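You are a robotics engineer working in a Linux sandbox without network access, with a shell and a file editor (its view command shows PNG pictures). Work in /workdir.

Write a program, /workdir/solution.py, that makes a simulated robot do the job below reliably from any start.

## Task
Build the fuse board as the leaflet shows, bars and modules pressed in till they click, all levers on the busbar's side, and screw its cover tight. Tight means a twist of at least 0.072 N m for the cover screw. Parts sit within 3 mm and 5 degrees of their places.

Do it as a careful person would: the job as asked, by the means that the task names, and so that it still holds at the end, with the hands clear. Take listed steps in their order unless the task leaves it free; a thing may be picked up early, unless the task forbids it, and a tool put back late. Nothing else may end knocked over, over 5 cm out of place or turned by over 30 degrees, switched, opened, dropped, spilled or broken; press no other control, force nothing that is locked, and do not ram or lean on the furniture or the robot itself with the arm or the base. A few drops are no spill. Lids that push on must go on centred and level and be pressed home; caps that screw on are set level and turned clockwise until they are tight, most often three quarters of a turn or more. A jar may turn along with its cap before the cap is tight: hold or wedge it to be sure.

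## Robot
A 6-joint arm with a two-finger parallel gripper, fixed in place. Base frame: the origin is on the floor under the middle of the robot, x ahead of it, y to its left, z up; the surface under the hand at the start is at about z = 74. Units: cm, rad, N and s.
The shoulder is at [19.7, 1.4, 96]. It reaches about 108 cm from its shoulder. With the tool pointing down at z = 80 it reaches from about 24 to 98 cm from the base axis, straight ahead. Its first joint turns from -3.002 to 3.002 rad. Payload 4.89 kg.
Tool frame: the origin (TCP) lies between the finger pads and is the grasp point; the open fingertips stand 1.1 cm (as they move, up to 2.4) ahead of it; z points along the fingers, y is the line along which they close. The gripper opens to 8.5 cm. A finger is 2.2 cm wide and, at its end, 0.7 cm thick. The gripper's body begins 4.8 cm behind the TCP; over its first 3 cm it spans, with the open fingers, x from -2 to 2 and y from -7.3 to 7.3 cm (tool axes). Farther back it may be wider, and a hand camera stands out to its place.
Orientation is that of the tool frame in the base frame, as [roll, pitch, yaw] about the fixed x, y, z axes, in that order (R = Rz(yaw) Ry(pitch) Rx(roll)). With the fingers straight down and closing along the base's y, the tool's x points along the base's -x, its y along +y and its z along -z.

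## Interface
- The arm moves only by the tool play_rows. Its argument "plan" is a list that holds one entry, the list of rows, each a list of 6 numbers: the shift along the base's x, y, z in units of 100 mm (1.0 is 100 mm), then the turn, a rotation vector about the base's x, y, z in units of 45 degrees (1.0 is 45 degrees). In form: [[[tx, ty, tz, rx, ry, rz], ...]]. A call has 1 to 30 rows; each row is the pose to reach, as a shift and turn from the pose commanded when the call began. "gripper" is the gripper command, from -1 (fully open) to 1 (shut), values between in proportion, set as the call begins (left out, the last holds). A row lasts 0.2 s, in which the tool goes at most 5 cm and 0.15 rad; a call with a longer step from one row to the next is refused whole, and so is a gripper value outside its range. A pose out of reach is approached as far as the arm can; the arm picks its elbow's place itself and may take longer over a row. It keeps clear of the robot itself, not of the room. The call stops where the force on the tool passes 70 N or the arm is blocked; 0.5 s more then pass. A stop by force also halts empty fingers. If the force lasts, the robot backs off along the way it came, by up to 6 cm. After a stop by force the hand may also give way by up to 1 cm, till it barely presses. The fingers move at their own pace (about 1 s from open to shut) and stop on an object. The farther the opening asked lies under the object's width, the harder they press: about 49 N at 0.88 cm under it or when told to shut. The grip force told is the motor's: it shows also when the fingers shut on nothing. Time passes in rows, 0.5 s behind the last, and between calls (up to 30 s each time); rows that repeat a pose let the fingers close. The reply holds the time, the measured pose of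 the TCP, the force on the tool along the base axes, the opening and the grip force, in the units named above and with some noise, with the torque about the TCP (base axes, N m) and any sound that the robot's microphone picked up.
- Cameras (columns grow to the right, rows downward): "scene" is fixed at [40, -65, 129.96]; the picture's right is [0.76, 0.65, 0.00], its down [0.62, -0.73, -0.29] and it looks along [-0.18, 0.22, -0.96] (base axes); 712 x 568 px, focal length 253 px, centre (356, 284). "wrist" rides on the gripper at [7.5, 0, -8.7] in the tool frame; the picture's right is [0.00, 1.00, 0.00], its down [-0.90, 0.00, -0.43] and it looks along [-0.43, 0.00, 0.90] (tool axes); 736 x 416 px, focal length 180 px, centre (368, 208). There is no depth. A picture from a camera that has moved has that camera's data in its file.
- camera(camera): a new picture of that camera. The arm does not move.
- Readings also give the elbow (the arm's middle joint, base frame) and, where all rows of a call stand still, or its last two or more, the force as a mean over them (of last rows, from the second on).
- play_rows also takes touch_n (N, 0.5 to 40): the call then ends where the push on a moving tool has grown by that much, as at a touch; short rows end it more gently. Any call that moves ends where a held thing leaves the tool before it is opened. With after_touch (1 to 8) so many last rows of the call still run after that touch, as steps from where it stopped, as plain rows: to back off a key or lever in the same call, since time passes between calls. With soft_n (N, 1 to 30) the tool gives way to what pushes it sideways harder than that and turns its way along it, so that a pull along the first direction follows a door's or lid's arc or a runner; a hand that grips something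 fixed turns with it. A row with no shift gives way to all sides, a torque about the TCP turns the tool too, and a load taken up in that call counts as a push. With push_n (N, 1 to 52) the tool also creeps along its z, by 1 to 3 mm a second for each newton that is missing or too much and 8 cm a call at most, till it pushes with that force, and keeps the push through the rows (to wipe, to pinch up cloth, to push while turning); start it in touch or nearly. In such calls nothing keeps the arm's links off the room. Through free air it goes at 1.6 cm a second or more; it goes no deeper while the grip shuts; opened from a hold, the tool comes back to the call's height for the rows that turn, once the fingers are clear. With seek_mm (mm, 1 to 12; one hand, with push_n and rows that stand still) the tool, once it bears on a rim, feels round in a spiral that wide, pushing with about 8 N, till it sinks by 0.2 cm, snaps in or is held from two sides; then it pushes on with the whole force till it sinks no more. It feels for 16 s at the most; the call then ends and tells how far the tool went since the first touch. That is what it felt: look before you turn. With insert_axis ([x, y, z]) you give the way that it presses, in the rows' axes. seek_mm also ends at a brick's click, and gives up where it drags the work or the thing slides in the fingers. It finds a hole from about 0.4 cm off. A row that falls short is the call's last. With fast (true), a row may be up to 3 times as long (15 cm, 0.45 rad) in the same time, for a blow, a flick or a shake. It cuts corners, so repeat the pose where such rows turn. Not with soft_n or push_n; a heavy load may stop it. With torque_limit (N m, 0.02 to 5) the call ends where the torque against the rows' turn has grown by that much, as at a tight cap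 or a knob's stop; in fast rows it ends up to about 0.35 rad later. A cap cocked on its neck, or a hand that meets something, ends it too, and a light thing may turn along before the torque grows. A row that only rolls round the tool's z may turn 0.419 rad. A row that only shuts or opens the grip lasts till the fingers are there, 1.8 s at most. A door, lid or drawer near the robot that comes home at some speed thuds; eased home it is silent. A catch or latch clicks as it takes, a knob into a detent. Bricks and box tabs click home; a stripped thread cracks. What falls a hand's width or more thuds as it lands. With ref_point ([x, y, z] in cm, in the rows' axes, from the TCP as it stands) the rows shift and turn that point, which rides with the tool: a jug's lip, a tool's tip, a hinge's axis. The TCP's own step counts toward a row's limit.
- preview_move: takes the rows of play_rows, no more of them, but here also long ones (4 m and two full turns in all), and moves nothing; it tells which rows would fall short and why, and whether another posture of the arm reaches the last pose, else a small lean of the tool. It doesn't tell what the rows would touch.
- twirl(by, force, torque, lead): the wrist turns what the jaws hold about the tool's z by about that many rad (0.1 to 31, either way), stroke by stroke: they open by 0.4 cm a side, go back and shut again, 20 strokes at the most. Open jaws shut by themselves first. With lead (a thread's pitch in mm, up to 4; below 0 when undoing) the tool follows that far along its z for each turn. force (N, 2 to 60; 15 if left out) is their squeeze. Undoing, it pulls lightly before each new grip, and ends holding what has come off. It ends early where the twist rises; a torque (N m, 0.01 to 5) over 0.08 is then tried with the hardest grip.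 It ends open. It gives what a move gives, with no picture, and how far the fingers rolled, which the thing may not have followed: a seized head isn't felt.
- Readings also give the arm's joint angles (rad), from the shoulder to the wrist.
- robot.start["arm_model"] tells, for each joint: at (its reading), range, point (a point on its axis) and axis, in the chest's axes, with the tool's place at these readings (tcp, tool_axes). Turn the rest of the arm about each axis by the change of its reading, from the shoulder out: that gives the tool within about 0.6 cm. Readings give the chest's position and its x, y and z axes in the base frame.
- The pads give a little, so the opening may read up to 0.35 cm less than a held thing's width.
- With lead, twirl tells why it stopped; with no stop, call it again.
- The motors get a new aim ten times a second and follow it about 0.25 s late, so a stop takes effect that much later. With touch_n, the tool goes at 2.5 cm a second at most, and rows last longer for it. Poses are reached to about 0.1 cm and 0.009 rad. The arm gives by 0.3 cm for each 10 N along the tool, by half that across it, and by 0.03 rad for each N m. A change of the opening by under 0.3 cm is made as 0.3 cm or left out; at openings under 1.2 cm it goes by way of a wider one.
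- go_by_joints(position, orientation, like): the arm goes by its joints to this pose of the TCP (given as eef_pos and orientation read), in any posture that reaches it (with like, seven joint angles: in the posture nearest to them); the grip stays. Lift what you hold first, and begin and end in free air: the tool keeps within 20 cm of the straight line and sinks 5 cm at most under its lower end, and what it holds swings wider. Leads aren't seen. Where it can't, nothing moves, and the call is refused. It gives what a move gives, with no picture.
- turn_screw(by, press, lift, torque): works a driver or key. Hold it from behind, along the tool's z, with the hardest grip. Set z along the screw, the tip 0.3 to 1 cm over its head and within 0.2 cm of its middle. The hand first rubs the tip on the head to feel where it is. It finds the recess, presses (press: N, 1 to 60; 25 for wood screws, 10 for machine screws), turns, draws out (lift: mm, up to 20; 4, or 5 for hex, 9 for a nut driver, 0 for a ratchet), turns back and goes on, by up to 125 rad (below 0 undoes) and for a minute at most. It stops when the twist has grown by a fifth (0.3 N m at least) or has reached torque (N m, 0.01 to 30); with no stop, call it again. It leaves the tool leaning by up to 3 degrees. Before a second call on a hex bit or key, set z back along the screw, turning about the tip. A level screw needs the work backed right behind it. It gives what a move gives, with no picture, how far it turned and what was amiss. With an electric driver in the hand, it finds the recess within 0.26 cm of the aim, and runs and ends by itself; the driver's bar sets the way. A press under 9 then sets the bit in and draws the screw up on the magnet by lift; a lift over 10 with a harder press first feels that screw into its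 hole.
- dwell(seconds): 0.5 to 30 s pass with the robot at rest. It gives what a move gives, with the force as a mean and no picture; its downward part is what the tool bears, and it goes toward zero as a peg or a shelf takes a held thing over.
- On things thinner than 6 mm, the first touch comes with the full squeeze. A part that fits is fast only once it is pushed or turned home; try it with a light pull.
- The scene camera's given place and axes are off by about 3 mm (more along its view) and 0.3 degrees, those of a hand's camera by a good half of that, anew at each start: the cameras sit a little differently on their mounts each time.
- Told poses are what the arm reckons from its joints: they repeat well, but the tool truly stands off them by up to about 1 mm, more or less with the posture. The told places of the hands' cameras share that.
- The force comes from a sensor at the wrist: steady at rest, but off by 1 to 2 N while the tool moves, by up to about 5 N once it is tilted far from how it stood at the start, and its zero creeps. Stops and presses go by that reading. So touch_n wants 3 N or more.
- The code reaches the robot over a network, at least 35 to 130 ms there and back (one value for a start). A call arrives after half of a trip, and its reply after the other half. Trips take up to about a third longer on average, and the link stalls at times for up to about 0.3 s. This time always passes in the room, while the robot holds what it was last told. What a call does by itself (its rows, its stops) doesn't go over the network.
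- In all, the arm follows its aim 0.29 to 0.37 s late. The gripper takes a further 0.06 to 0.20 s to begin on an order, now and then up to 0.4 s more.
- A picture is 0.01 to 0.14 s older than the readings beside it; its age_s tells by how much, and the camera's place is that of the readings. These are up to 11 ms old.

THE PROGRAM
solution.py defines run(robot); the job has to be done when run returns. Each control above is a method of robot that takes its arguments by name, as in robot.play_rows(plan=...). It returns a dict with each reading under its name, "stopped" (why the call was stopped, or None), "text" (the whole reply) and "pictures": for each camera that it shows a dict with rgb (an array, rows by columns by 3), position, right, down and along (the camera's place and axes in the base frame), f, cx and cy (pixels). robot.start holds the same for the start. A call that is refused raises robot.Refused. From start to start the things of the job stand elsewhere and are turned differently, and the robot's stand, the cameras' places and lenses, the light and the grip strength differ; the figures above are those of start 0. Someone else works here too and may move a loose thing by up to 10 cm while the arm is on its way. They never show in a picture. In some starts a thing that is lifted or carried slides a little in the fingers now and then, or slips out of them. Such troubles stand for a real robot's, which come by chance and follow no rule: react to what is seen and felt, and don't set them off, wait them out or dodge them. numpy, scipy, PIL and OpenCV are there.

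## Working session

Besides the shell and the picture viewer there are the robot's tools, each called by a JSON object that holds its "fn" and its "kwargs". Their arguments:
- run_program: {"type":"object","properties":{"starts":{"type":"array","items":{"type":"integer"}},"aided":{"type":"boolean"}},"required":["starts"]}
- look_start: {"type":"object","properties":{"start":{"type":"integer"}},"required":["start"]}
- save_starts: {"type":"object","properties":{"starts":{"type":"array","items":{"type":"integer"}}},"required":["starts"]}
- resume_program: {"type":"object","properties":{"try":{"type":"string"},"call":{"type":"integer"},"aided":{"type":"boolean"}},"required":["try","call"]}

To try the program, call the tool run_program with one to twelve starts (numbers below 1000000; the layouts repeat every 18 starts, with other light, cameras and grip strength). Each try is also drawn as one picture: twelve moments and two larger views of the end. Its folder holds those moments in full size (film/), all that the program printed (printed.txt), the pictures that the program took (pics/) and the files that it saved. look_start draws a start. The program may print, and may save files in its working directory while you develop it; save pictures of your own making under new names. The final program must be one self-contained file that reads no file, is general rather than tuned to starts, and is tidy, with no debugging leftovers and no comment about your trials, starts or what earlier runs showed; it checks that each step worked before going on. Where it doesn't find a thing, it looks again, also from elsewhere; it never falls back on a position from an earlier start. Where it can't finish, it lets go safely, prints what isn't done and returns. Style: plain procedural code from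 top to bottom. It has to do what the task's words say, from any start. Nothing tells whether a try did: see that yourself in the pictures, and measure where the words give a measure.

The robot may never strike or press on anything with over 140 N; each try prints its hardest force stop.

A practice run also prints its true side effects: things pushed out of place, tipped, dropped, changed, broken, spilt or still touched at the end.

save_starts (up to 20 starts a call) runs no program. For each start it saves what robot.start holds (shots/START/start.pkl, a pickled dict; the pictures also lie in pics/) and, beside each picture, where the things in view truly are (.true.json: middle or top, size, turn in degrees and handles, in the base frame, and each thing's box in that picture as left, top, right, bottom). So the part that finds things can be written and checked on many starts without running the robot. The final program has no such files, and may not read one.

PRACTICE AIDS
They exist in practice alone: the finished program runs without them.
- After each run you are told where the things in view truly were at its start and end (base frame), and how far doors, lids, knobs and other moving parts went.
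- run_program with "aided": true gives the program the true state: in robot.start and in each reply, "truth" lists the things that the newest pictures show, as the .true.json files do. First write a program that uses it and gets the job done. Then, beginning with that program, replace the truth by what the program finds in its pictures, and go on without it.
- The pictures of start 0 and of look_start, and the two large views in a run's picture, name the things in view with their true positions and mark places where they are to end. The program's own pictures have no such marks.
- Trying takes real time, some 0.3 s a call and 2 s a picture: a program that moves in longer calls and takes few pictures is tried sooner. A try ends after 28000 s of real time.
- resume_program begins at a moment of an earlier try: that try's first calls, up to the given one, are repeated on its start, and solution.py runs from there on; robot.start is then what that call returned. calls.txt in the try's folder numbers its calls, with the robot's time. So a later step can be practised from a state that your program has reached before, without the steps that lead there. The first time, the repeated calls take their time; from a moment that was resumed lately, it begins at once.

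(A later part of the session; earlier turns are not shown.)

```bash
cd /workdir && cat src/h_fit.py src/i_screw.py src/z_run.py
```

```text
# ---------------------------------------------------------------- fitting the parts

def step_of(kind, place, turns, rim, clicks=True, beside=0.0):
    """A part's place in the case, the turns about it that are as good, and how much higher the part rests when it misses its seat.
    Down to the height beside, it keeps a little off its neighbour."""
    return Record(kind=kind, site=shift(*place), turns=turns, rim=rim, clicks=clicks, beside=beside)


EITHER_WAY = (0, 180)
COVER_TOP, SCREW_X = 7.7, 11.7
STEPS = [step_of(BUSBAR, (-1.8, -6.42, 3.25), EITHER_WAY, 0.45),
         step_of(NEUTRAL_BAR, (5.6, 6.6, 3.25), EITHER_WAY, 0.45),
         step_of(EARTH_BAR, (-5.6, 6.6, 3.25), EITHER_WAY, 0.45),
         *[step_of(ENTRY, (x, 9.865, 4.0), EITHER_WAY, 2.9, clicks=False) for x in (6, -6)],
         *[step_of(kind, (x, 0, 2.5), [0], 0.54, beside=1.2) for kind, x in (
             (MAIN_SWITCH, 8.12), (LEAKAGE_SWITCH, 4.53), (ORANGE_BREAKER, 1.85), (ORANGE_BREAKER, 0.05), (BLUE_BREAKER, -1.75),
             (BLUE_BREAKER, -3.55), (GREEN_BREAKER, -5.35), (GREEN_BREAKER, -7.15))],
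         step_of(BLANK, (-9.0, 0, 2.5), EITHER_WAY, 0.54, beside=2.6),
         step_of(COVER, (0, 0, 6.6), [0], 0.6, clicks=False),
         *[step_of(SCREW, (x, 0, COVER_TOP + 1.0), range(0, 360, 15), 0.6, clicks=False) for x in (SCREW_X, -SCREW_X)]]
TAPS = sorted(((0.13 * (i + j % 2 / 2), 0.11 * j) for i in range(-4, 4) for j in range(-3, 4)), key=lambda o: np.hypot(*o))[:31]


def along_case(T, x, y=0.0):
    return shift(*world.case.pose[:3, :2] @ (x, y)) @ T


def tap(T, newtons):
    """Takes the held thing over the tool pose T and lowers it till it touches. Gives the height reached."""
    settle(raised(T, arm.aim[2, 3] - T[2, 3]))
    feel(raised(T, -0.6), newtons, 0.1)
    check_hold()
    return height_over(T)


def press(most, depth=0.8):
    """Grips hard and pushes down step by step, till it clicks or the force or the depth is reached, then eases off."""
    set_opening(0, 4)
    start, force = arm.at, arm.force[2]
    while arm.force[2] - force < most and height_over(start) > -depth and not clicked():
        if not play([raised(arm.aim, -0.2)] * 3):
            break
    glide(raised(arm.aim, max(0, height_over(arm.aim) - 0.05)), 0.3)


def clicked():
    return "snap" in arm.heard


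def click_in(step, T):
    """Feels for the rim beside the seat, then for a spot where the part sinks under the rim, and presses it there."""
    newtons, start, presses = 9 if step.beside else 4, arm.aim, 0
    for x in (0, -0.1, 0.1, -0.2, 0.2):
        rim = tap(along_case(T, x, 0.5), newtons)
        if rim < step.rim + 0.7:
            break
        glide(raised(arm.aim, start[2, 3] - arm.aim[2, 3]), 0.5)
    else:
        return False
    for dx, y in dict.fromkeys((dx * (not step.beside), y) for dx, y in TAPS):
        glide(raised(arm.aim, max(rim, step.rim) + 0.35 - height_over(T)), 0.5)
        height = tap(along_case(T, x + dx, y), newtons)
        if height < rim - 0.18:
            press(52)
            presses += 1
        if clicked() or presses == 3:
            break
        rim = max(rim, height) if height < step.rim + 0.3 else rim
    return clicked()


def slide_in(step, T):
    """Feels for a spot where the part sinks into its place, and makes sure that it is all the way down."""
    presses = 0
    if step.kind is not SCREW:
        set_opening(0, 4)
    for x, y in TAPS:
        if tap(along_case(T, x, y), 4) < step.rim and step.kind is not SCREW:
            press(15, height_over(T) + 0.6)
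            presses += 1
        if height_over(T) < (-0.18 if step.kind is SCREW else 0.35):
            return True
        if presses == 5:
            break
        glide(raised(arm.aim, max(0.3, step.rim - height_over(T))), 0.5)
    return False


def seat(step, T):
    """Lowers the held part towards the tool pose T and brings it home."""
    start = along_case(T, -0.25 * bool(step.beside))
    settle(raised(start, height_over(T)))
    if feel(raised(start, max(step.beside, step.rim + 1.0))):
        glide(raised(arm.aim, 0.4))
    if not (click_in if step.clicks else slide_in)(step, T):
        raise Trouble(f"the {step.kind.name} did not go into its place")


def head_height(step):
    """Feels with the fingertips how far the screw at this step's hole stands up from the cover. They stop just short of the cover."""
    place = apply(world.case.pose, (step.site[0, 3], 0, COVER_TOP))
    T = tool_down(place + fingertip(NEARLY_SHUT) * UP, heading(arm.base - place))
    set_opening(NEARLY_SHUT)
    travel(raised(T, 2))
    settle(raised(T, 2))
    feel(raised(T, 0.1), 3, 0.08)
    height = height_over(T)
    glide(raised(T, 2), 0.5)
    glide(hover(arm.aim))
    return height


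def screw_stands(step):
    return 0.22 < head_height(step) < 1.05


def sits_in(step, thing):
    """Whether a part lies in its seat already, as it may after a fall."""
    sites = [world.case.pose @ step.site @ spin(2, turn) for turn in step.turns]
    return any(distance(thing.pose, T) < 0.35 and degrees_between(thing.pose, T) < 5 for T in sites)


def carry_in(step, thing):
    """Fetches a part and brings it home in its seat."""
    case = world.case
    transfer = fetch(thing, [case.pose @ step.site @ spin(2, turn) for turn in step.turns], True)
    site = inverse(case.pose) @ transfer.place
    travel(hover(transfer.place @ inverse(arm.grip)))
    view = look()
    check_grip(view)
    if not refit(case, view):
        raise Trouble("the case is no longer where it was seen")
    seat(step, case.pose @ site @ inverse(arm.grip))
    let_go(transfer.release)


def press_in(thing, grasp):
    """Presses home a part that lies in its seat."""
    pinch(thing, grasp)
    press(52)
    if not clicked():
        raise Trouble(f"the {thing.kind.name} did not click")
    let_go(grasp.opening)


def install(step):
    """Puts a part into its place in the case."""
    case, thing = world.case, thing_of(step.kind)
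    if world.whim:
        locate(case)
    if step.clicks and sits_in(step, thing) and np.isfinite((grasp := best_pinch(thing, obstacles(thing))).cost):
        press_in(thing, grasp)
    else:
        carry_in(step, thing)
    forget(thing)
    arm.heard = ""
    blocks = [(colour, bounds + step.site[:3, 3]) for colour, bounds in step.kind.blocks]
    case.kind = kind_of("case", case.kind.blocks + blocks, [UPRIGHT], CASE.grain)


def set_screw(step):
    """Stands a screw in its hole, which may take it out of the fingers. After a trouble, feels first whether one has dropped in."""
    def screws_at_hole():
        return [t for t in world.things if t.kind is SCREW and np.linalg.norm(middle_of(t) - apply(world.case.pose, step.site[:3, 3])) < 2]

    if world.whim:
        locate(world.case)
    if not world.whim or any(abs(t.pose[2, 2]) < 0.5 for t in screws_at_hole()) or not screw_stands(step):
        screw = thing_of(SCREW)
        try:
            carry_in(step, screw)
        except Trouble:
            if arm.held is not screw or still_held() or distance(arm.at @ arm.grip, world.case.pose @ step.site) > 0.7:
                raise
            let_go(1.4)
        forget(screw)
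        if not screw_stands(step):
            raise Trouble("the screw does not stand in its hole")
    for screw in screws_at_hole():
        forget(screw)


# ---------------------------------------------------------------- driving the screws

TIGHT = 0.072
STANDS = [shift(0, y, COVER_TOP) @ spin(2, turn) for y in (6.8, -6.8) for turn in (0, 180)]


def driver_pivot():
    """The point between the pads that the held screwdriver's axis passes through, in the tool frame."""
    return np.array([0, 0, fingertip(arm.width) - 0.9])


def hold_driver(tip):
    """Notes that the held screwdriver's tip is at a place in the tool frame."""
    back = unit(driver_pivot() - tip)
    x = unit(np.cross(arm.grip[:3, 1], back))
    hold(arm.held, pose(np.column_stack([x, np.cross(back, x), back]), tip))


def driver_lean():
    return np.degrees(np.arctan2(-arm.grip[0, 2], -arm.grip[2, 2]))


def over_cover(x, y):
    """The tool pose that stands the screwdriver upright on a spot of the cover, with the camera on the robot's side."""
    tip = apply(world.case.pose, (x, y, COVER_TOP))
    turn = tool_down(tip, heading(arm.base - tip))[:3, :3]
    turn = Rotation.align_vectors(UP, turn @ arm.grip[:3, 2])[0].as_matrix() @ turn
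    return pose(turn, tip - turn @ arm.grip[:3, 3])


def tilts_at(stand):
    """Three poses of the screwdriver with its tip on a spot of the cover, tilted to the robot and to either side."""
    P = world.case.pose @ stand
    sides = heading(arm.base - P[:3, 3]) - heading(P[:3, 0]) + np.array([100, 0, -100])
    return np.array([P @ spin(2, side) @ spin(1, 15) @ spin(2, -side) for side in sides])


def stand_on_cover(T):
    """Lowers the screwdriver towards the tool pose T till its tip meets the cover."""
    settle(raised(T, 2.7))
    if not feel(raised(T, -2.5), 3, 0.1):
        raise Trouble("the screwdriver did not meet the cover")
    check_hold()


def find_tip(stand):
    """Touches the cover with the screwdriver tilted three ways, which tells where its tip is.
    It may slide in the fingers, so this goes on till a touch repeats."""
    rows = []
    for P in np.tile(tilts_at(stand), (3, 1, 1)):
        stand_on_cover(P @ inverse(arm.grip))
        rows.append(arm.at[2] - (0, 0, 0, P[2, 3]))
        glide(raised(arm.aim, 2.5), 0.5)
        if len(rows) > 3:
            tip = np.linalg.solve(np.array(rows)[-3:, :3], -np.array(rows)[-3:, 3])
            if abs(rows[-4] @ (*tip, 1)) < 0.08:
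                break
    hold_driver(tip)


def swivel(lean):
    """Lets the screwdriver turn between the loosened fingers, its tip on the cover, till it leans so many degrees off the tool's axis."""
    grasps = [shift(z=21) @ spin(1, -angle) @ pose(FLIP) for angle in (0, DRIVER_LEAN)]
    stand = min(STANDS, key=lambda S: strain(tilts_at(S)[:, None] @ grasps).sum())
    travel(hover(world.case.pose @ stand @ inverse(arm.grip)))
    if not refit_case([look()]):
        raise Trouble("the case is no longer where it was seen")
    glide(hover(world.case.pose @ stand @ inverse(arm.grip)))
    for _ in range(4):
        find_tip(stand)
        turn, pivot = driver_lean() - lean, pose(place=driver_pivot())
        if abs(turn) < 1.2:
            break
        stand_on_cover(world.case.pose @ stand @ inverse(arm.grip))
        tip = apply(arm.at, arm.grip[:3, 3])
        set_opening(arm.opening - 0.28, 3)
        glide(raised(arm.aim, -0.55), 0.3)
        start = arm.aim
        play([start @ pivot @ spin(1, a) @ inverse(pivot) for a in np.linspace(0, turn, 3 + int(abs(turn) / 2))])
        set_opening(0, 3)
        hold_driver(apply(inverse(arm.at), tip))
        glide(raised(arm.aim, 2.5), 0.5)


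def drive(x):
    """Turns one screw till it is tight, with its head down on the cover. Where the tip finds no hold, takes aim anew."""
    for miss in TAPS[:5]:
        swivel(0)
        T, height = along_case(over_cover(x, 0), *miss), 0.45
        aside, way = over_cover(x / 2, 6), [raised(over_cover(x, 6), 2.5), raised(T, 2.5)]
        travel(raised(aside, 2.5))
        for corner in way:
            glide(corner, 1.0)
        for _ in range(12):
            settle(raised(T, height + 0.95))
            note(arm.robot.turn_screw(by=60, press=10, lift=4, torque=3 * TIGHT))
            arm.aim, height = arm.at, height_over(T)
            reason, idle = arm.reply["stopped"], arm.reply["turned"] < 0.5
            check_hold()
            glide(raised(arm.aim, 0.95), 0.5)
            if reason or idle or height < -0.35:
                break
        for corner in way[::-1]:
            glide(corner, 1.0)
        stand_on_cover(aside)
        heights = height, height - height_over(aside)
        hold_driver(apply(arm.grip, -height_over(aside) * UP))
        glide(raised(arm.aim, 2.5), 0.5)
        if max(heights) < -0.3:
            raise Trouble("the screwdriver found no screw in the hole")
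        if "twist" in str(reason) and min(heights) < 0.35:
            return
    raise Trouble("a screw did not get tight")


def tighten(loose):
    """Takes the screwdriver up, turns it in line with the tool, and drives home the screws that the list names."""
    locate(world.case)
    for _ in range(5):
        if astray(driver := thing_of(DRIVER)):
            rescue(driver)
            locate(driver)
    for step in loose if world.whim else []:
        set_screw(step)
    if loose:
        fetch(thing_of(DRIVER), [raised(world.case.pose @ stand, 3) for stand in STANDS], True)
        while loose:
            drive(loose[0].site[0, 3])
            del loose[0]
        set_back()
        locate(world.case)
    loose += [step for step in STEPS[-2:] if not 0.22 < head_height(step) < 0.47]
    if loose:
        raise Trouble("a screw's head is not down on the cover")


def put_back():
    """Brings the screwdriver to where it lay at first."""
    driver = thing_of(DRIVER)
    locate(driver)
    for _ in range(3):
        if np.linalg.norm(middle_of(driver) - apply(world.home, DRIVER.middle)) < 2.5 and degrees_between(driver.pose, world.home) < 15:
            return
        transfer = fetch(driver, [world.home], False)
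        put(transfer.place, transfer.release)
        locate(driver)
    raise Trouble("the screwdriver does not stay in its place")


# ---------------------------------------------------------------- the whole job

ATTEMPTS = 10


def begin(robot):
    arm.robot, arm.heard, arm.barred = robot, "", []
    hold(None, None)
    list_grasps()
    arm.base = np.array(robot.start["chest position"]) + 6 * np.array(robot.start["chest axes"][0])
    note(robot.start)
    arm.aim = arm.at
    world.bench, world.headroom, world.things, world.gone, world.album, world.home = 74.0, 20.0, [], [], [], None
    world.whim, world.dice, world.screw_shift = 0.0, np.random.default_rng(0), 0.08
    world.mount = {"wrist": np.eye(4), "scene": np.eye(4)}
    world.tints = {"wrist": [], "scene": []}
    world.views = [view_of(camera, picture) for camera, picture in robot.start["pictures"].items()]
    swing = np.degrees(-1.5 - joints_for(arm.at)[0])
    if swing > 0:
        play([swung(arm.aim, arm.base, a) for a in np.linspace(0, swing, int(swing / 3) + 2)[1:]])


def persist(job, *details):
    """Does a job, trying again in a slightly different way after each trouble. Returns whether it got done."""
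    world.misses = []
    for attempt in range(ATTEMPTS + 1):
        world.whim = min(0.3 * attempt, 2)
        try:
            if attempt:
                recover()
            if attempt < ATTEMPTS:
                job(*details)
                return True
        except Trouble as trouble:
            print(f"Trouble: {trouble}.")
    return False


def run(robot):
    begin(robot)
    jobs = [("finding the parts", survey)]
    for step in STEPS:
        name = f"fitting the {step.kind.name}"
        jobs += [(name, picture_case), (name, set_screw if step.kind is SCREW else install, step)]
    name = "tightening the screws"
    jobs += [(name, picture_case), (name, tighten, STEPS[-2:]), ("putting the screwdriver back", put_back)]
    while jobs and persist(*jobs[0][1:]):
        del jobs[0]
    if jobs:
        print("Not done: " + ", ".join(dict.fromkeys(name for name, *_ in jobs)) + ".")
    else:
        print("The fuse board is built, its cover is screwed tight, and the screwdriver is back in its place.")
```

```bash
cd /workdir && cat src/c_parts.py; cat ed.py; cat build.sh; cat exp/trace.py; cat exp/drv.py
```

```text
# ---------------------------------------------------------------- the parts

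WOOD, ORANGE, RED, YELLOW, GREEN, BLUE, PALE, DARK, STEEL, DULL, BRASS, HOLE, PLAIN, NOT_WOOD, WARMTH, UNSEEN = range(16)


def block(colour, x, y, z):
    """A coloured box. Each extent is a half size or a pair of bounds."""
    return colour, np.transpose([(-s, s) if np.isscalar(s) else sorted(s) for s in (x, y, z)])


def decal(colour, x, y, z):
    return block(colour, x, y, (z - 0.04, z + 0.002))


def around(middle, half):
    return middle - half, middle + half


def mirrored(axis, *blocks):
    return list(blocks) + [(colour, np.sort(bounds * (1 - 2 * AXES[axis]), 0)) for colour, bounds in blocks]


def edges_of(colours, bounds, spacing):
    """Points along the edges that show, and the direction of the edge at each."""
    points, ways = [], []
    for low, high in bounds:
        for a, b, c in ((0, 1, 2), (1, 2, 0), (2, 0, 1)):
            if high[a] - low[a] < 0.25:
                continue
            count = max(1, int((high[a] - low[a]) / spacing))
            along = low[a] + (np.arange(count) + 0.5) / count * (high[a] - low[a])
            for u in (low[b], high[b]):
                for v in (low[c], high[c]):
                    on = along[:, None] * AXES[a] + u * AXES[b] + v * AXES[c]
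                    probes = on[:, None, None] + 0.03 * np.array([[i * AXES[b] + j * AXES[c]] for i in (-1, 1) for j in (-1, 1)])
                    inside = ((probes > bounds[:, 0]) & (probes < bounds[:, 1])).all(3)
                    paint = np.where(inside.any(2), colours[::-1][inside[:, :, ::-1].argmax(2)], -1)
                    filled, ordered = (paint >= 0).sum(1), np.sort(paint, 1)
                    shows = (filled % 2 == 1) | ((filled == 2) & (ordered[:, 2] != ordered[:, 3]))
                    points.append(on[shows])
                    ways.append(np.tile(AXES[a], (shows.sum(), 1)))
    return np.vstack(points), np.vstack(ways)


def kind_of(name, blocks, rests, grain=0.25):
    """A kind of thing: how it looks, the room that it takes, and the ways in which it can rest on the bench."""
    colours, bounds = np.array([b[0] for b in blocks]), np.array([b[1] for b in blocks])
    boxes, shown = solids(bounds), colours != UNSEEN
    bulk = boxes[boxes[:, 3:6].min(1) > 0.05]
    middle = (bounds.min((0, 1)) + bounds.max((0, 1))) / 2
    rests = [shift(*-apply(T, middle)[:2], T[2, 3] or -lowest(moved(T, bulk))) @ pose(T[:3, :3]) for T in rests]
    points, ways = edges_of(colours[shown], bounds[shown], 1.2 * grain)
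    return Record(name=name, blocks=blocks, boxes=boxes[shown], colours=colours[shown], bulk=bulk, points=points, ways=ways,
                           middle=middle, radius=np.linalg.norm(bounds.max((0, 1)) - middle), rests=rests, grain=grain, grasps=[])


def module(name, half, colour):
    return kind_of(name, [block(PALE, half, 4.09, (0.48, 4.68)), block(PALE, half, 2.22, (4.68, 7.0)),
                          *mirrored(1, block(PALE, half, (1.82, 4.09), (0, 0.48))),
                          block(colour, half - 0.21, (-1.5, -0.42), (7.0, 7.75)), decal(colour, half - 0.1, (0.2, 0.9), 7.0)],
                   [UPRIGHT, spin(1, 90), spin(1, -90)])


def bar(name, colour):
    """From above, the body shows too little beside the brass for its colour to be seen."""
    heads = [decal(PLAIN, around(0.885 * (k - 3.5), 0.26), 0.26, 2.44) for k in range(8)]
    return kind_of(name, [block(colour, 4.0, 0.6, (0, 1.5)), decal(BRASS, 4.0, 0.6, 1.5), block(BRASS, 3.7, 0.45, (1.5, 2.4)), *heads],
                   [UPRIGHT, spin(0, 90)])


def trough(colour, x, y, half):
    return ([block(colour, around(x, half + 0.22), around(y + s * 0.8, 0.11), (1.6, 3.7)) for s in (-1, 1)]
            + [block(colour, around(x + s * (half + 0.11), 0.11), around(y, 0.69), (1.6, 3.7)) for s in (-1, 1)]
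            + [block(colour, around(x, half), around(y, 0.69), (1.6, 3.25))])


UPRIGHT = np.eye(4)
MARKS = [(GREEN, -7.2, 0.7), (GREEN, -5.4, 0.7), (BLUE, -3.6, 0.7), (BLUE, -1.8, 0.7),
         (ORANGE, 0, 0.7), (ORANGE, 1.8, 0.7), (YELLOW, 4.5, 1.6), (RED, 8.1, 1.6)]
CASE = kind_of("case", [
    block(WOOD, 15, 11.2, (0, 1.3)), block(PALE, 13, 10, (1.3, 1.6)), block(PALE, 13, (-10, -9.73), (1.6, 7.4)),
    block(PALE, 13, (9.73, 10), (1.6, 4.4)), block(PALE, 4.2, (9.73, 10), (4.4, 7.4)), block(PALE, 10, 1.7, (1.6, 3.04)),
    *mirrored(0, block(PALE, (12.73, 13), 9.73, (1.6, 7.4)), block(PALE, (7.8, 13), (9.73, 10), (4.4, 7.4)),
              block(PALE, (10, 10.57), 1.9, (1.6, 4.55)), block(UNSEEN, around(11.7, 0.5), 0.5, (1.6, 7.4))),
    *trough(GREEN, -5.6, 6.6, 4.1), *trough(BLUE, 5.6, 6.6, 4.1), *trough(PALE, -1.8, -6.42, 7.59),
    *[decal(colour, around(x, half), 1.2, 3.04) for colour, x, half in MARKS]], [UPRIGHT], 0.5)
COVER = kind_of("cover", [
    *mirrored(1, block(PALE, 13.42, (2.42, 10.4), (0.8, 1.1)), block(PALE, 10, (2.43, 3.31), (1.1, 2.6)),
              block(PALE, 13.42, (10.15, 10.4), (0, 0.8))),
    *mirrored(0, block(PALE, (10.09, 13.42), 2.42, (0.8, 1.1)), block(PALE, (13.17, 13.42), 10.15, (0, 0.8))),
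    decal(YELLOW, 10.05, (-9.32, -6.81), 1.1)], [UPRIGHT], 0.5)
BUSBAR = kind_of("busbar", [
    block(DARK, 7.5, 0.6, (0, 1.6)), block(ORANGE, 7.2, 0.25, (1.6, 1.9)), block(UNSEEN, 7.5, 0.6, (1.6, 2.6)),
    *[block(ORANGE, around(1.8 * k - 6.3, 0.27), 0.25, (1.9, 2.6)) for k in range(8)]], [UPRIGHT, spin(0, 90), spin(1, 90)])
ENTRY = kind_of("cable entry", [*mirrored(1, block(DARK, 2.3, (0.22, 0.69), (0, 3.4))), block(DARK, 1.71, 0.22, (0.4, 3.4))],
                [UPRIGHT, spin(0, 90)])
BLANK = kind_of("blanking module", [block(PALE, 0.88, 2.22, (0.48, 6.95)), *mirrored(1, block(PLAIN, 0.88, (1.82, 2.22), (0, 0.48)))],
                [UPRIGHT, spin(1, 90)])
EARTH_BAR, NEUTRAL_BAR = bar("earth bar", GREEN), bar("neutral bar", BLUE)
MAIN_SWITCH, LEAKAGE_SWITCH = module("main switch", 1.78, RED), module("earth leakage switch", 1.78, YELLOW)
ORANGE_BREAKER, BLUE_BREAKER, GREEN_BREAKER = (module(name + " lever breaker", 0.88, colour)
                                               for name, colour in (("orange", ORANGE), ("blue", BLUE), ("green", GREEN)))
SCREW = kind_of("screw", [block(STEEL, 0.02, 0.4, 0.155), block(DULL, 0.02, 0.2, (-1.355, -0.155)),
                          block(UNSEEN, 0.4, 0.4, 0.155), block(UNSEEN, 0.2, 0.2, (-1.355, -0.155))],
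                [shift(z=0.42) @ spin(1, 80.5)], 0.15)
DRIVER = kind_of("screwdriver", [
    block(STEEL, 0.02, 0.25, (0, 10.2)), block(YELLOW, 0.02, 1.3, (10.2, 12.7)), block(DARK, 0.02, 1.55, (12.7, 19.2)),
    block(YELLOW, 0.02, 1.4, (19.2, 20.7)), block(UNSEEN, 0.25, 0.25, (0, 10.2)), block(UNSEEN, 1.6, 1.6, (10.2, 20.7))],
    [shift(z=0.535) @ spin(1, 86.9)], 0.32)
SCREW_STAND = kind_of("screw stand", [block(WOOD, 3.7, 1.7, (0, 1.2)), *mirrored(0, decal(HOLE, around(2, 0.25), 0.25, 1.2))], [UPRIGHT])
LEAFLET = kind_of("leaflet", [block(PALE, 21, (0, 33), (-0.4, 0))], [spin(0, 60)], 1.0)
def sub(f,a,b):
    f=f if '/' in f else __import__('glob').glob(f'/workdir/src/{f}_*')[0]
    s=open(f).read(); assert s.count(a)==1,(f,a,s.count(a)); open(f,'w').write(s.replace(a,b))
def put_def(f,name,text):
    """replace a whole top-level function"""
    import re
    f=f if '/' in f else __import__('glob').glob(f'/workdir/src/{f}_*')[0]
    s=open(f).read(); m=re.search(r'^def '+name+r'\(.*?(?=\n\n\n|\n*\Z)',s,re.S|re.M); assert m,name
    open(f,'w').write(s[:m.start()]+text.strip('\n')+s[m.end():] if text else s[:m.start()-3]+s[m.end():])
#!/bin/bash
# usage: build.sh [extra files]
cd /workdir; cat src/*.py "$@" > solution.py


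import pickle, time, traceback, sys
LOG = Record(share=0, shares=[], n=0, truth=None, calls=0, file=open('log.txt','w'), t0=time.time(), depth=0)
def log(*a): print(f"{LOG.calls:4d} {'  '*LOG.depth}", *a, file=LOG.file, flush=True)
def fmt(T): return f"{T[:3,3].round(2)} yaw {heading(T[:3,0]):.1f} up {T[2,:3].round(2)}"
def state(name):
    pickle.dump(dict(things=[(t.kind.name,t.pose,getattr(t,'score',1)) for t in world.things],outline=getattr(world,'outline',None),mount=world.mount['wrist'],tints=world.tints,bench=world.bench,
        base=arm.base,more=dict(home=world.home),calls=LOG.calls,blocks=world.case.kind.blocks if hasattr(world,'case') else None),open(name,'wb'))
def look(camera="wrist"):
    r = arm.robot.camera(camera=camera); p = r["pictures"][camera]; LOG.n += 1; LOG.calls += 1; LOG.truth = r.get('truth')
    d = {k: v for k, v in p.items() if k != 'rgb'}
    d.update(png=cv2.imencode('.png', p['rgb'])[1], cam=camera, at=arm.at, opening=arm.opening, load=arm.load, mount=world.mount['wrist'], truth=r.get('truth'),
             tints=world.tints, things=[(t.kind.name, t.pose) for t in world.things], held=arm.held and (arm.held.kind.name, arm.grip))
    pickle.dump(d, open(f'view_{LOG.n:03d}.pkl', 'wb'))
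    world.view = view_of(camera, p); world.view.n = LOG.n
    return world.view
def err(kind,T):
    if not LOG.truth: return ''
    c=apply(T,kind.middle if kind.name!='case' else CASE.middle); m=[q for q in LOG.truth if kind.name in q['name'] and (kind.name!='cover' or 'screw' not in q['name'])]
    if not m: return ''
    q=min(m,key=lambda q:np.linalg.norm(c-q['centre'])); return f"err {(c-q['centre']).round(2)} tyaw {q.get('yaw')} tilt {q.get('tilt')}"
_note=note
def note(reply):
    LOG.calls+=1; _note(reply)
    extra=[l for l in reply['text'].split('\n') if l.startswith('heard')]
    if getattr(LOG,'verbose',0) or extra or (reply.get('stopped') and 'as was asked' not in reply['stopped']) or 'out of reach' in reply['text']: log('   .',arm.at[:3,3].round(2),'F',arm.force,'w',arm.opening,reply.get('stopped'),extra)
def traced(name,show):
    f=globals()[name]
    def g(*a,**k):
        LOG.depth+=1
        try: r=f(*a,**k)
        except Trouble as e: LOG.depth-=1; log(name,'TROUBLE',e); raise
        LOG.depth-=1; s=show(r,*a,**k)
        if s: log(name,s)
        return r
    globals()[name]=g
_find=find
def find(kind,*a):
    r=_find(kind,*a); log('find',kind.name,[(round(float(s),2),T[:2,3].round(1).tolist()) for s,T in r]); return r
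_fit=fit
def fit(*a,**k):
    r=_fit(*a,**k); LOG.share=round(float(r[1]),2); LOG.shares=getattr(LOG,'shares',[])[-30:]+[LOG.share]; return r
traced('confirm',lambda r,t,T,*a: f"{t.kind.name} {r} view {LOG.n} {fmt(t.pose)} {err(t.kind,t.pose)}")
_refit=refit
def refit(t,v,*a):
    T=t.pose; r=_refit(t,v,*a); log('refit',t.kind.name,r,LOG.share,'view',LOG.n,'moved',(t.pose-T)[:2,3].round(2),round(degrees_between(t.pose,T),1),err(t.kind,t.pose)); return r
_check_grip=check_grip
def check_grip(v):
    g=arm.grip; _check_grip(v); log('grip',LOG.shares[-2:],'view',LOG.n,'changed',(apply(arm.grip,arm.held.kind.middle)-apply(g,arm.held.kind.middle)).round(2),round(degrees_between(arm.grip,g),1),err(arm.held.kind,arm.at@arm.grip))
_mark_gone=mark_gone
def mark_gone(v,p):
    LOG.shares=[]; _mark_gone(v,p); log('neighbours',LOG.shares[:14],[t.kind.name for t in world.gone] or '')
def tfmt(r): return r and f"last {r.last} w {r.grasp.width} back {(-r.grasp.pose[:3,2]).round(2)} open {r.opening:.1f}/{r.release:.1f} to {fmt(r.place)} q {joints_for(r.place@r.grasp.pose).round(1)}"
traced('plan',lambda r,t,*a,**k: f"{t.kind.name} {tfmt(r)}")
traced('pick',lambda r,t,g,o: f"{t.kind.name} w {arm.opening} grip {arm.reply['grip_force']}")
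traced('put',lambda r,*a,**k: "done")
_feel=feel
def feel(T,*a):
    r=_feel(T,*a)
    if r and sys._getframe(1).f_code.co_name!='tap': log('  touch',round(height_over(T),2),'over aim; z',round(arm.at[2,3]-world.bench,2),'F',arm.force)
    return r
traced('seat',lambda r,s,T: f"{s.kind.name} h {height_over(T):.2f} off {(world.case.pose[:3,:2].T@(arm.at-T)[:3,3]).round(2)}")
traced('press',lambda r,*a: f"{clicked()} z {arm.at[2,3]-world.bench:.2f}")
traced('tap',lambda r,T,*a: f"{r:.2f} at {apply(inverse(world.case.pose),apply(arm.at@arm.grip,(0,0,0))).round(2)} F {arm.force}")
traced('recover',lambda r: "done")
def after(r,*a):
    state(f'state_{LOG.calls-1:04d}.pkl'); return f"DONE {a[0].kind.name if a and hasattr(a[0],'kind') else ''} t {arm.reply['t']:.0f} real {time.time()-LOG.t0:.0f} cpu {time.process_time():.0f} mem {__import__('resource').getrusage(0).ru_maxrss//1000}"
traced('install',after); traced('set_screw',after); traced('survey',after)

def gfmt(): b=arm.grip[:3,2]; return f"tip {arm.grip[:3,3].round(2)} lean {np.degrees(np.arctan2(-b[0],-b[2])):.1f} len {np.linalg.norm(arm.grip[:3,3]-driver_pivot()):.2f} w {arm.opening} view {LOG.n}"
traced('find_tip',lambda r,*a: gfmt()); traced('swivel',lambda r,*a: gfmt())
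traced('drive',lambda r,*a: 'done'); traced('tighten',lambda r,*a: after(r)); traced('put_back',lambda r,*a: after(r)); traced('head_height',lambda r,*a: f"{r:.2f}")
_note2=note
def note(reply):
    tq=getattr(arm,'reply',reply)['torque'][2]; _note2(reply)
    if 'turned' in reply and arm.held: log(f"screw turned {reply['turned']} twist {reply['torque'][2]-tq:.2f} tip",apply(inverse(world.case.pose)@arm.at,arm.grip[:3,3]).round(2),reply['stopped'],f"real {time.time()-LOG.t0:.0f}")
class GaveUp(Exception): pass
_persist=persist
def persist(job,*d):
    n=[0]
    def job2(*d):
        n[0]+=1
        if time.time()-LOG.t0>getattr(LOG,"limit",8000) or getattr(LOG,'lost',0)>=2: raise GaveUp()
        try: return job(*d)
        except Trouble as e: LOG.lost=getattr(LOG,'lost',0)+('was not found' in str(e)); raise
    try: return _persist(job2,*d)
    except GaveUp: print('gave up (debug)'); return False

def cfmt(t): return f"{apply(inverse(world.case.pose),middle_of(t)).round(1)} tilt {np.degrees(np.arccos(np.clip(t.pose[2,2],-1,1))):.0f}"
_clues_in=clues_in
def clues_in(v,o,b=None):
    c=_clues_in(v,o,b); c.ids=(getattr(v,'n',None),b and b.n,b and b.case); return c
_any_pose=any_pose
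def any_pose(kind,guess,clues,low,high,others):
    T,s=_any_pose(kind,guess,clues,low,high,others); LOG.any=getattr(LOG,'any',0)+1
    pickle.dump(dict(kind=kind.name,guess=guess,ids=[c.ids for c in clues],low=low,high=high,others=others,T=T,score=s,case=world.case.pose),open(f'any_{LOG.any}.pkl','wb')); state(f'astate_{LOG.any}.pkl')
    log('any',LOG.any,kind.name,'case' if clues[0].ids[1] else 'bench',len(clues),f'score {s:.2f}',cfmt(Record(kind=kind,pose=T)),err(kind,T)); return T,s
_refit_case=refit_case
def refit_case(views):
    T=world.case.pose; r=_refit_case(views); log('album',len(views),r,LOG.shares[-2:],'view',LOG.n,'moved',(world.case.pose-T)[:2,3].round(2),round(degrees_between(world.case.pose,T),1),err(world.case.kind,world.case.pose)); return r
traced('find_again',lambda r,t: f"{t.kind.name} {r} astray {astray(t)} {cfmt(t)}")
traced('pinch',lambda r,t,g: f"{t.kind.name} cost {g.cost:.1f} open {g.opening:.1f} lean {np.degrees(np.arccos(-g.tool[2,2])):.0f} h {height_over(g.tool):.2f} w {arm.opening}")
traced('nudge',lambda r,t,d: f"{t.kind.name} cost {d.cost:.1f} by {(world.case.pose[:3,:2].T@d.way[:3,3]).round(1)}")
traced('rescue',lambda r,t: f"{t.kind.name} done astray {astray(t)}"); traced('press_in',lambda r,*a:'done'); traced('seek_everywhere',lambda r,t: f"{t.kind.name} {r}")


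def drop_driver(k):
    rng = np.random.default_rng(k + int(abs(world.case.pose[0, 3]) * 100))
    locate(world.case)
    fetch(thing_of(DRIVER), [raised(world.case.pose @ stand, 3) for stand in STANDS], True)
    x, y, h = rng.choice([-1, 1]) * rng.uniform(3, 12), rng.uniform(-7, 8), rng.uniform(2.7, 4.3)
    travel(raised(over_cover(x * 0.7, y), h))
    log('DROP', round(x * .7, 1), round(y, 1), round(h, 1))
    set_opening(6, 4); play([arm.aim] * 10)
    recover()
    if not any(t.kind is DRIVER for t in world.things): raise SystemError('driver lost')


def clear_driver():
    locate(world.case)
    for _ in range(5):
        if astray(driver := thing_of(DRIVER)):
            rescue(driver)
            locate(driver)
    if astray(driver): raise Trouble('still astray')
    log('CLEARED')


def run(robot):
    begin(robot)
    jobs = [(survey,)]
    for step in STEPS[-3:]:
        jobs += [(picture_case,), (set_screw if step.kind is SCREW else install, step)]
    jobs += [(picture_case,), (tighten, STEPS[-2:]), (put_back,)]
    for k in range(3):
        jobs += [(picture_case,), (drop_driver, k), (clear_driver,)]
    jobs += [(put_back,)]
    while jobs and persist(*jobs[0]):
        print('did', jobs[0][0].__name__) if jobs[0][0] in (tighten, clear_driver) else 0
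        del jobs[0]
    print('left', len(jobs))
LOG.limit = 3600
```

```bash
cd /workdir && ls; ls -d runs/* 2>/dev/null | tail -3; cat lg lr lt; grep -h "pick screwdriver" */04[6-9]_*/log.txt */050_*/log.txt 2>/dev/null | awk '{print $5}' | sort | uniq -c
```

```text
anys.py
bench_any.py
build.sh
cases.txt
crop.py
dev.py
drops.py
e1.py
e2.py
e3.py
e4.py
e5.py
e6.py
ed.py
exp
f1.py
f2.py
f2m.py
f3.py
f4.py
fitdev.py
found042.pkl
lf.py
lg
log.txt
lr
lt
meas.py
mkres.py
pics
runs
screwmaps.pkl
screwmaps2.pkl
screws.pkl
screwviews.pkl
shots
slips.py
solution.py
src
st1.py
st2.py
st3.py
start0
starts.txt
sumlog.py
t1.py
t10.py
t100.py
t101.py
t102.py
t103.py
t104.py
t11.py
t12.py
t13.py
t14.py
t15.py
t16.py
t17.py
t18.py
t19.py
t2.py
t20.py
t21.py
t22.py
t23.py
t24.py
t25.py
t26.py
t27.py
t28.py
t29.py
t3.py
t30.py
t31.py
t32.py
t33.py
t34.py
t35.py
t36.py
t37.py
t38.py
t39.py
t4.py
t40.py
t41.py
t42.py
t43.py
t44.py
t45.py
t46.py
t5.py
t50.py
t51.py
t52.py
t53.py
t54.py
t55.py
t56.py
t57.py
t58.py
t59.py
t6.py
t60.py
t61.py
t62.py
t63.py
t64.py
t65.py
t66.py
t67.py
t68.py
t69.py
t7.py
t70.py
t71.py
t72.py
t73.py
t74.py
t75.py
t76.py
t77.py
t78.py
t79.py
t8.py
t80.py
t81.py
t82.py
t83.sh
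t84.py
t85.py
t86.py
t87.py
t88.py
t89.py
t9.py
t90.py
t91.py
t92.py
t93.py
t94.py
t95.py
t96.py
v
view.py
runs/050_start146
runs/050_start148
runs/050_start149
#!/bin/bash
# lg RUN FROM TO [width]
sed 's/  */ /g' runs/$1*/log.txt | awk -v a=${2:-0} -v b=${3:-99999} '$1>=a && $1<=b' | grep -v "^ *[0-9]* find \| neighbours \|put done" | awk '/ tap /{n++; if(n>6) next} !/ tap /{n=0} {print}' | cut -c1-${4:-160}
#!/bin/bash
# lr RUN FROM TO [width]: only the trouble-related lines
sed 's/  */ /g' runs/$1*/log.txt | awk -v a=${2:-0} -v b=${3:-99999} '$1>=a && $1<=b' | grep -E "INJECT| any |find_again|pinch|nudge|rescue|press_in|TROUBLE|left the|DONE|seek_every|head_h|screw turned" | grep -vE "^ *[0-9]+ (rescue|seat|pick|drive|swivel) TROUBLE" | sed 's/lever breaker/lb/g; s/; the commanded.*//' | cut -c1-${4:-150}
#!/bin/bash
./lg $1 $2 $3 ${4:-150} | grep -v "neighbours\|album" | sed 's/\[ /[/g' | awk '{ if ($2=="tap" && $3!="TROUBLE") {printf "%s%s,%s] ", $3,$5,$6} else print }' | cut -c1-700
      1 2.9
      1 2.95
      2 3.0
      1 3.01
      1 3.04
      1 3.2
      7 3.31
     15 3.32
      2 3.33
      5 3.34
      6 3.35
     31 3.36
     16 3.37
      1 3.38
      2 3.39
      4 3.4
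```

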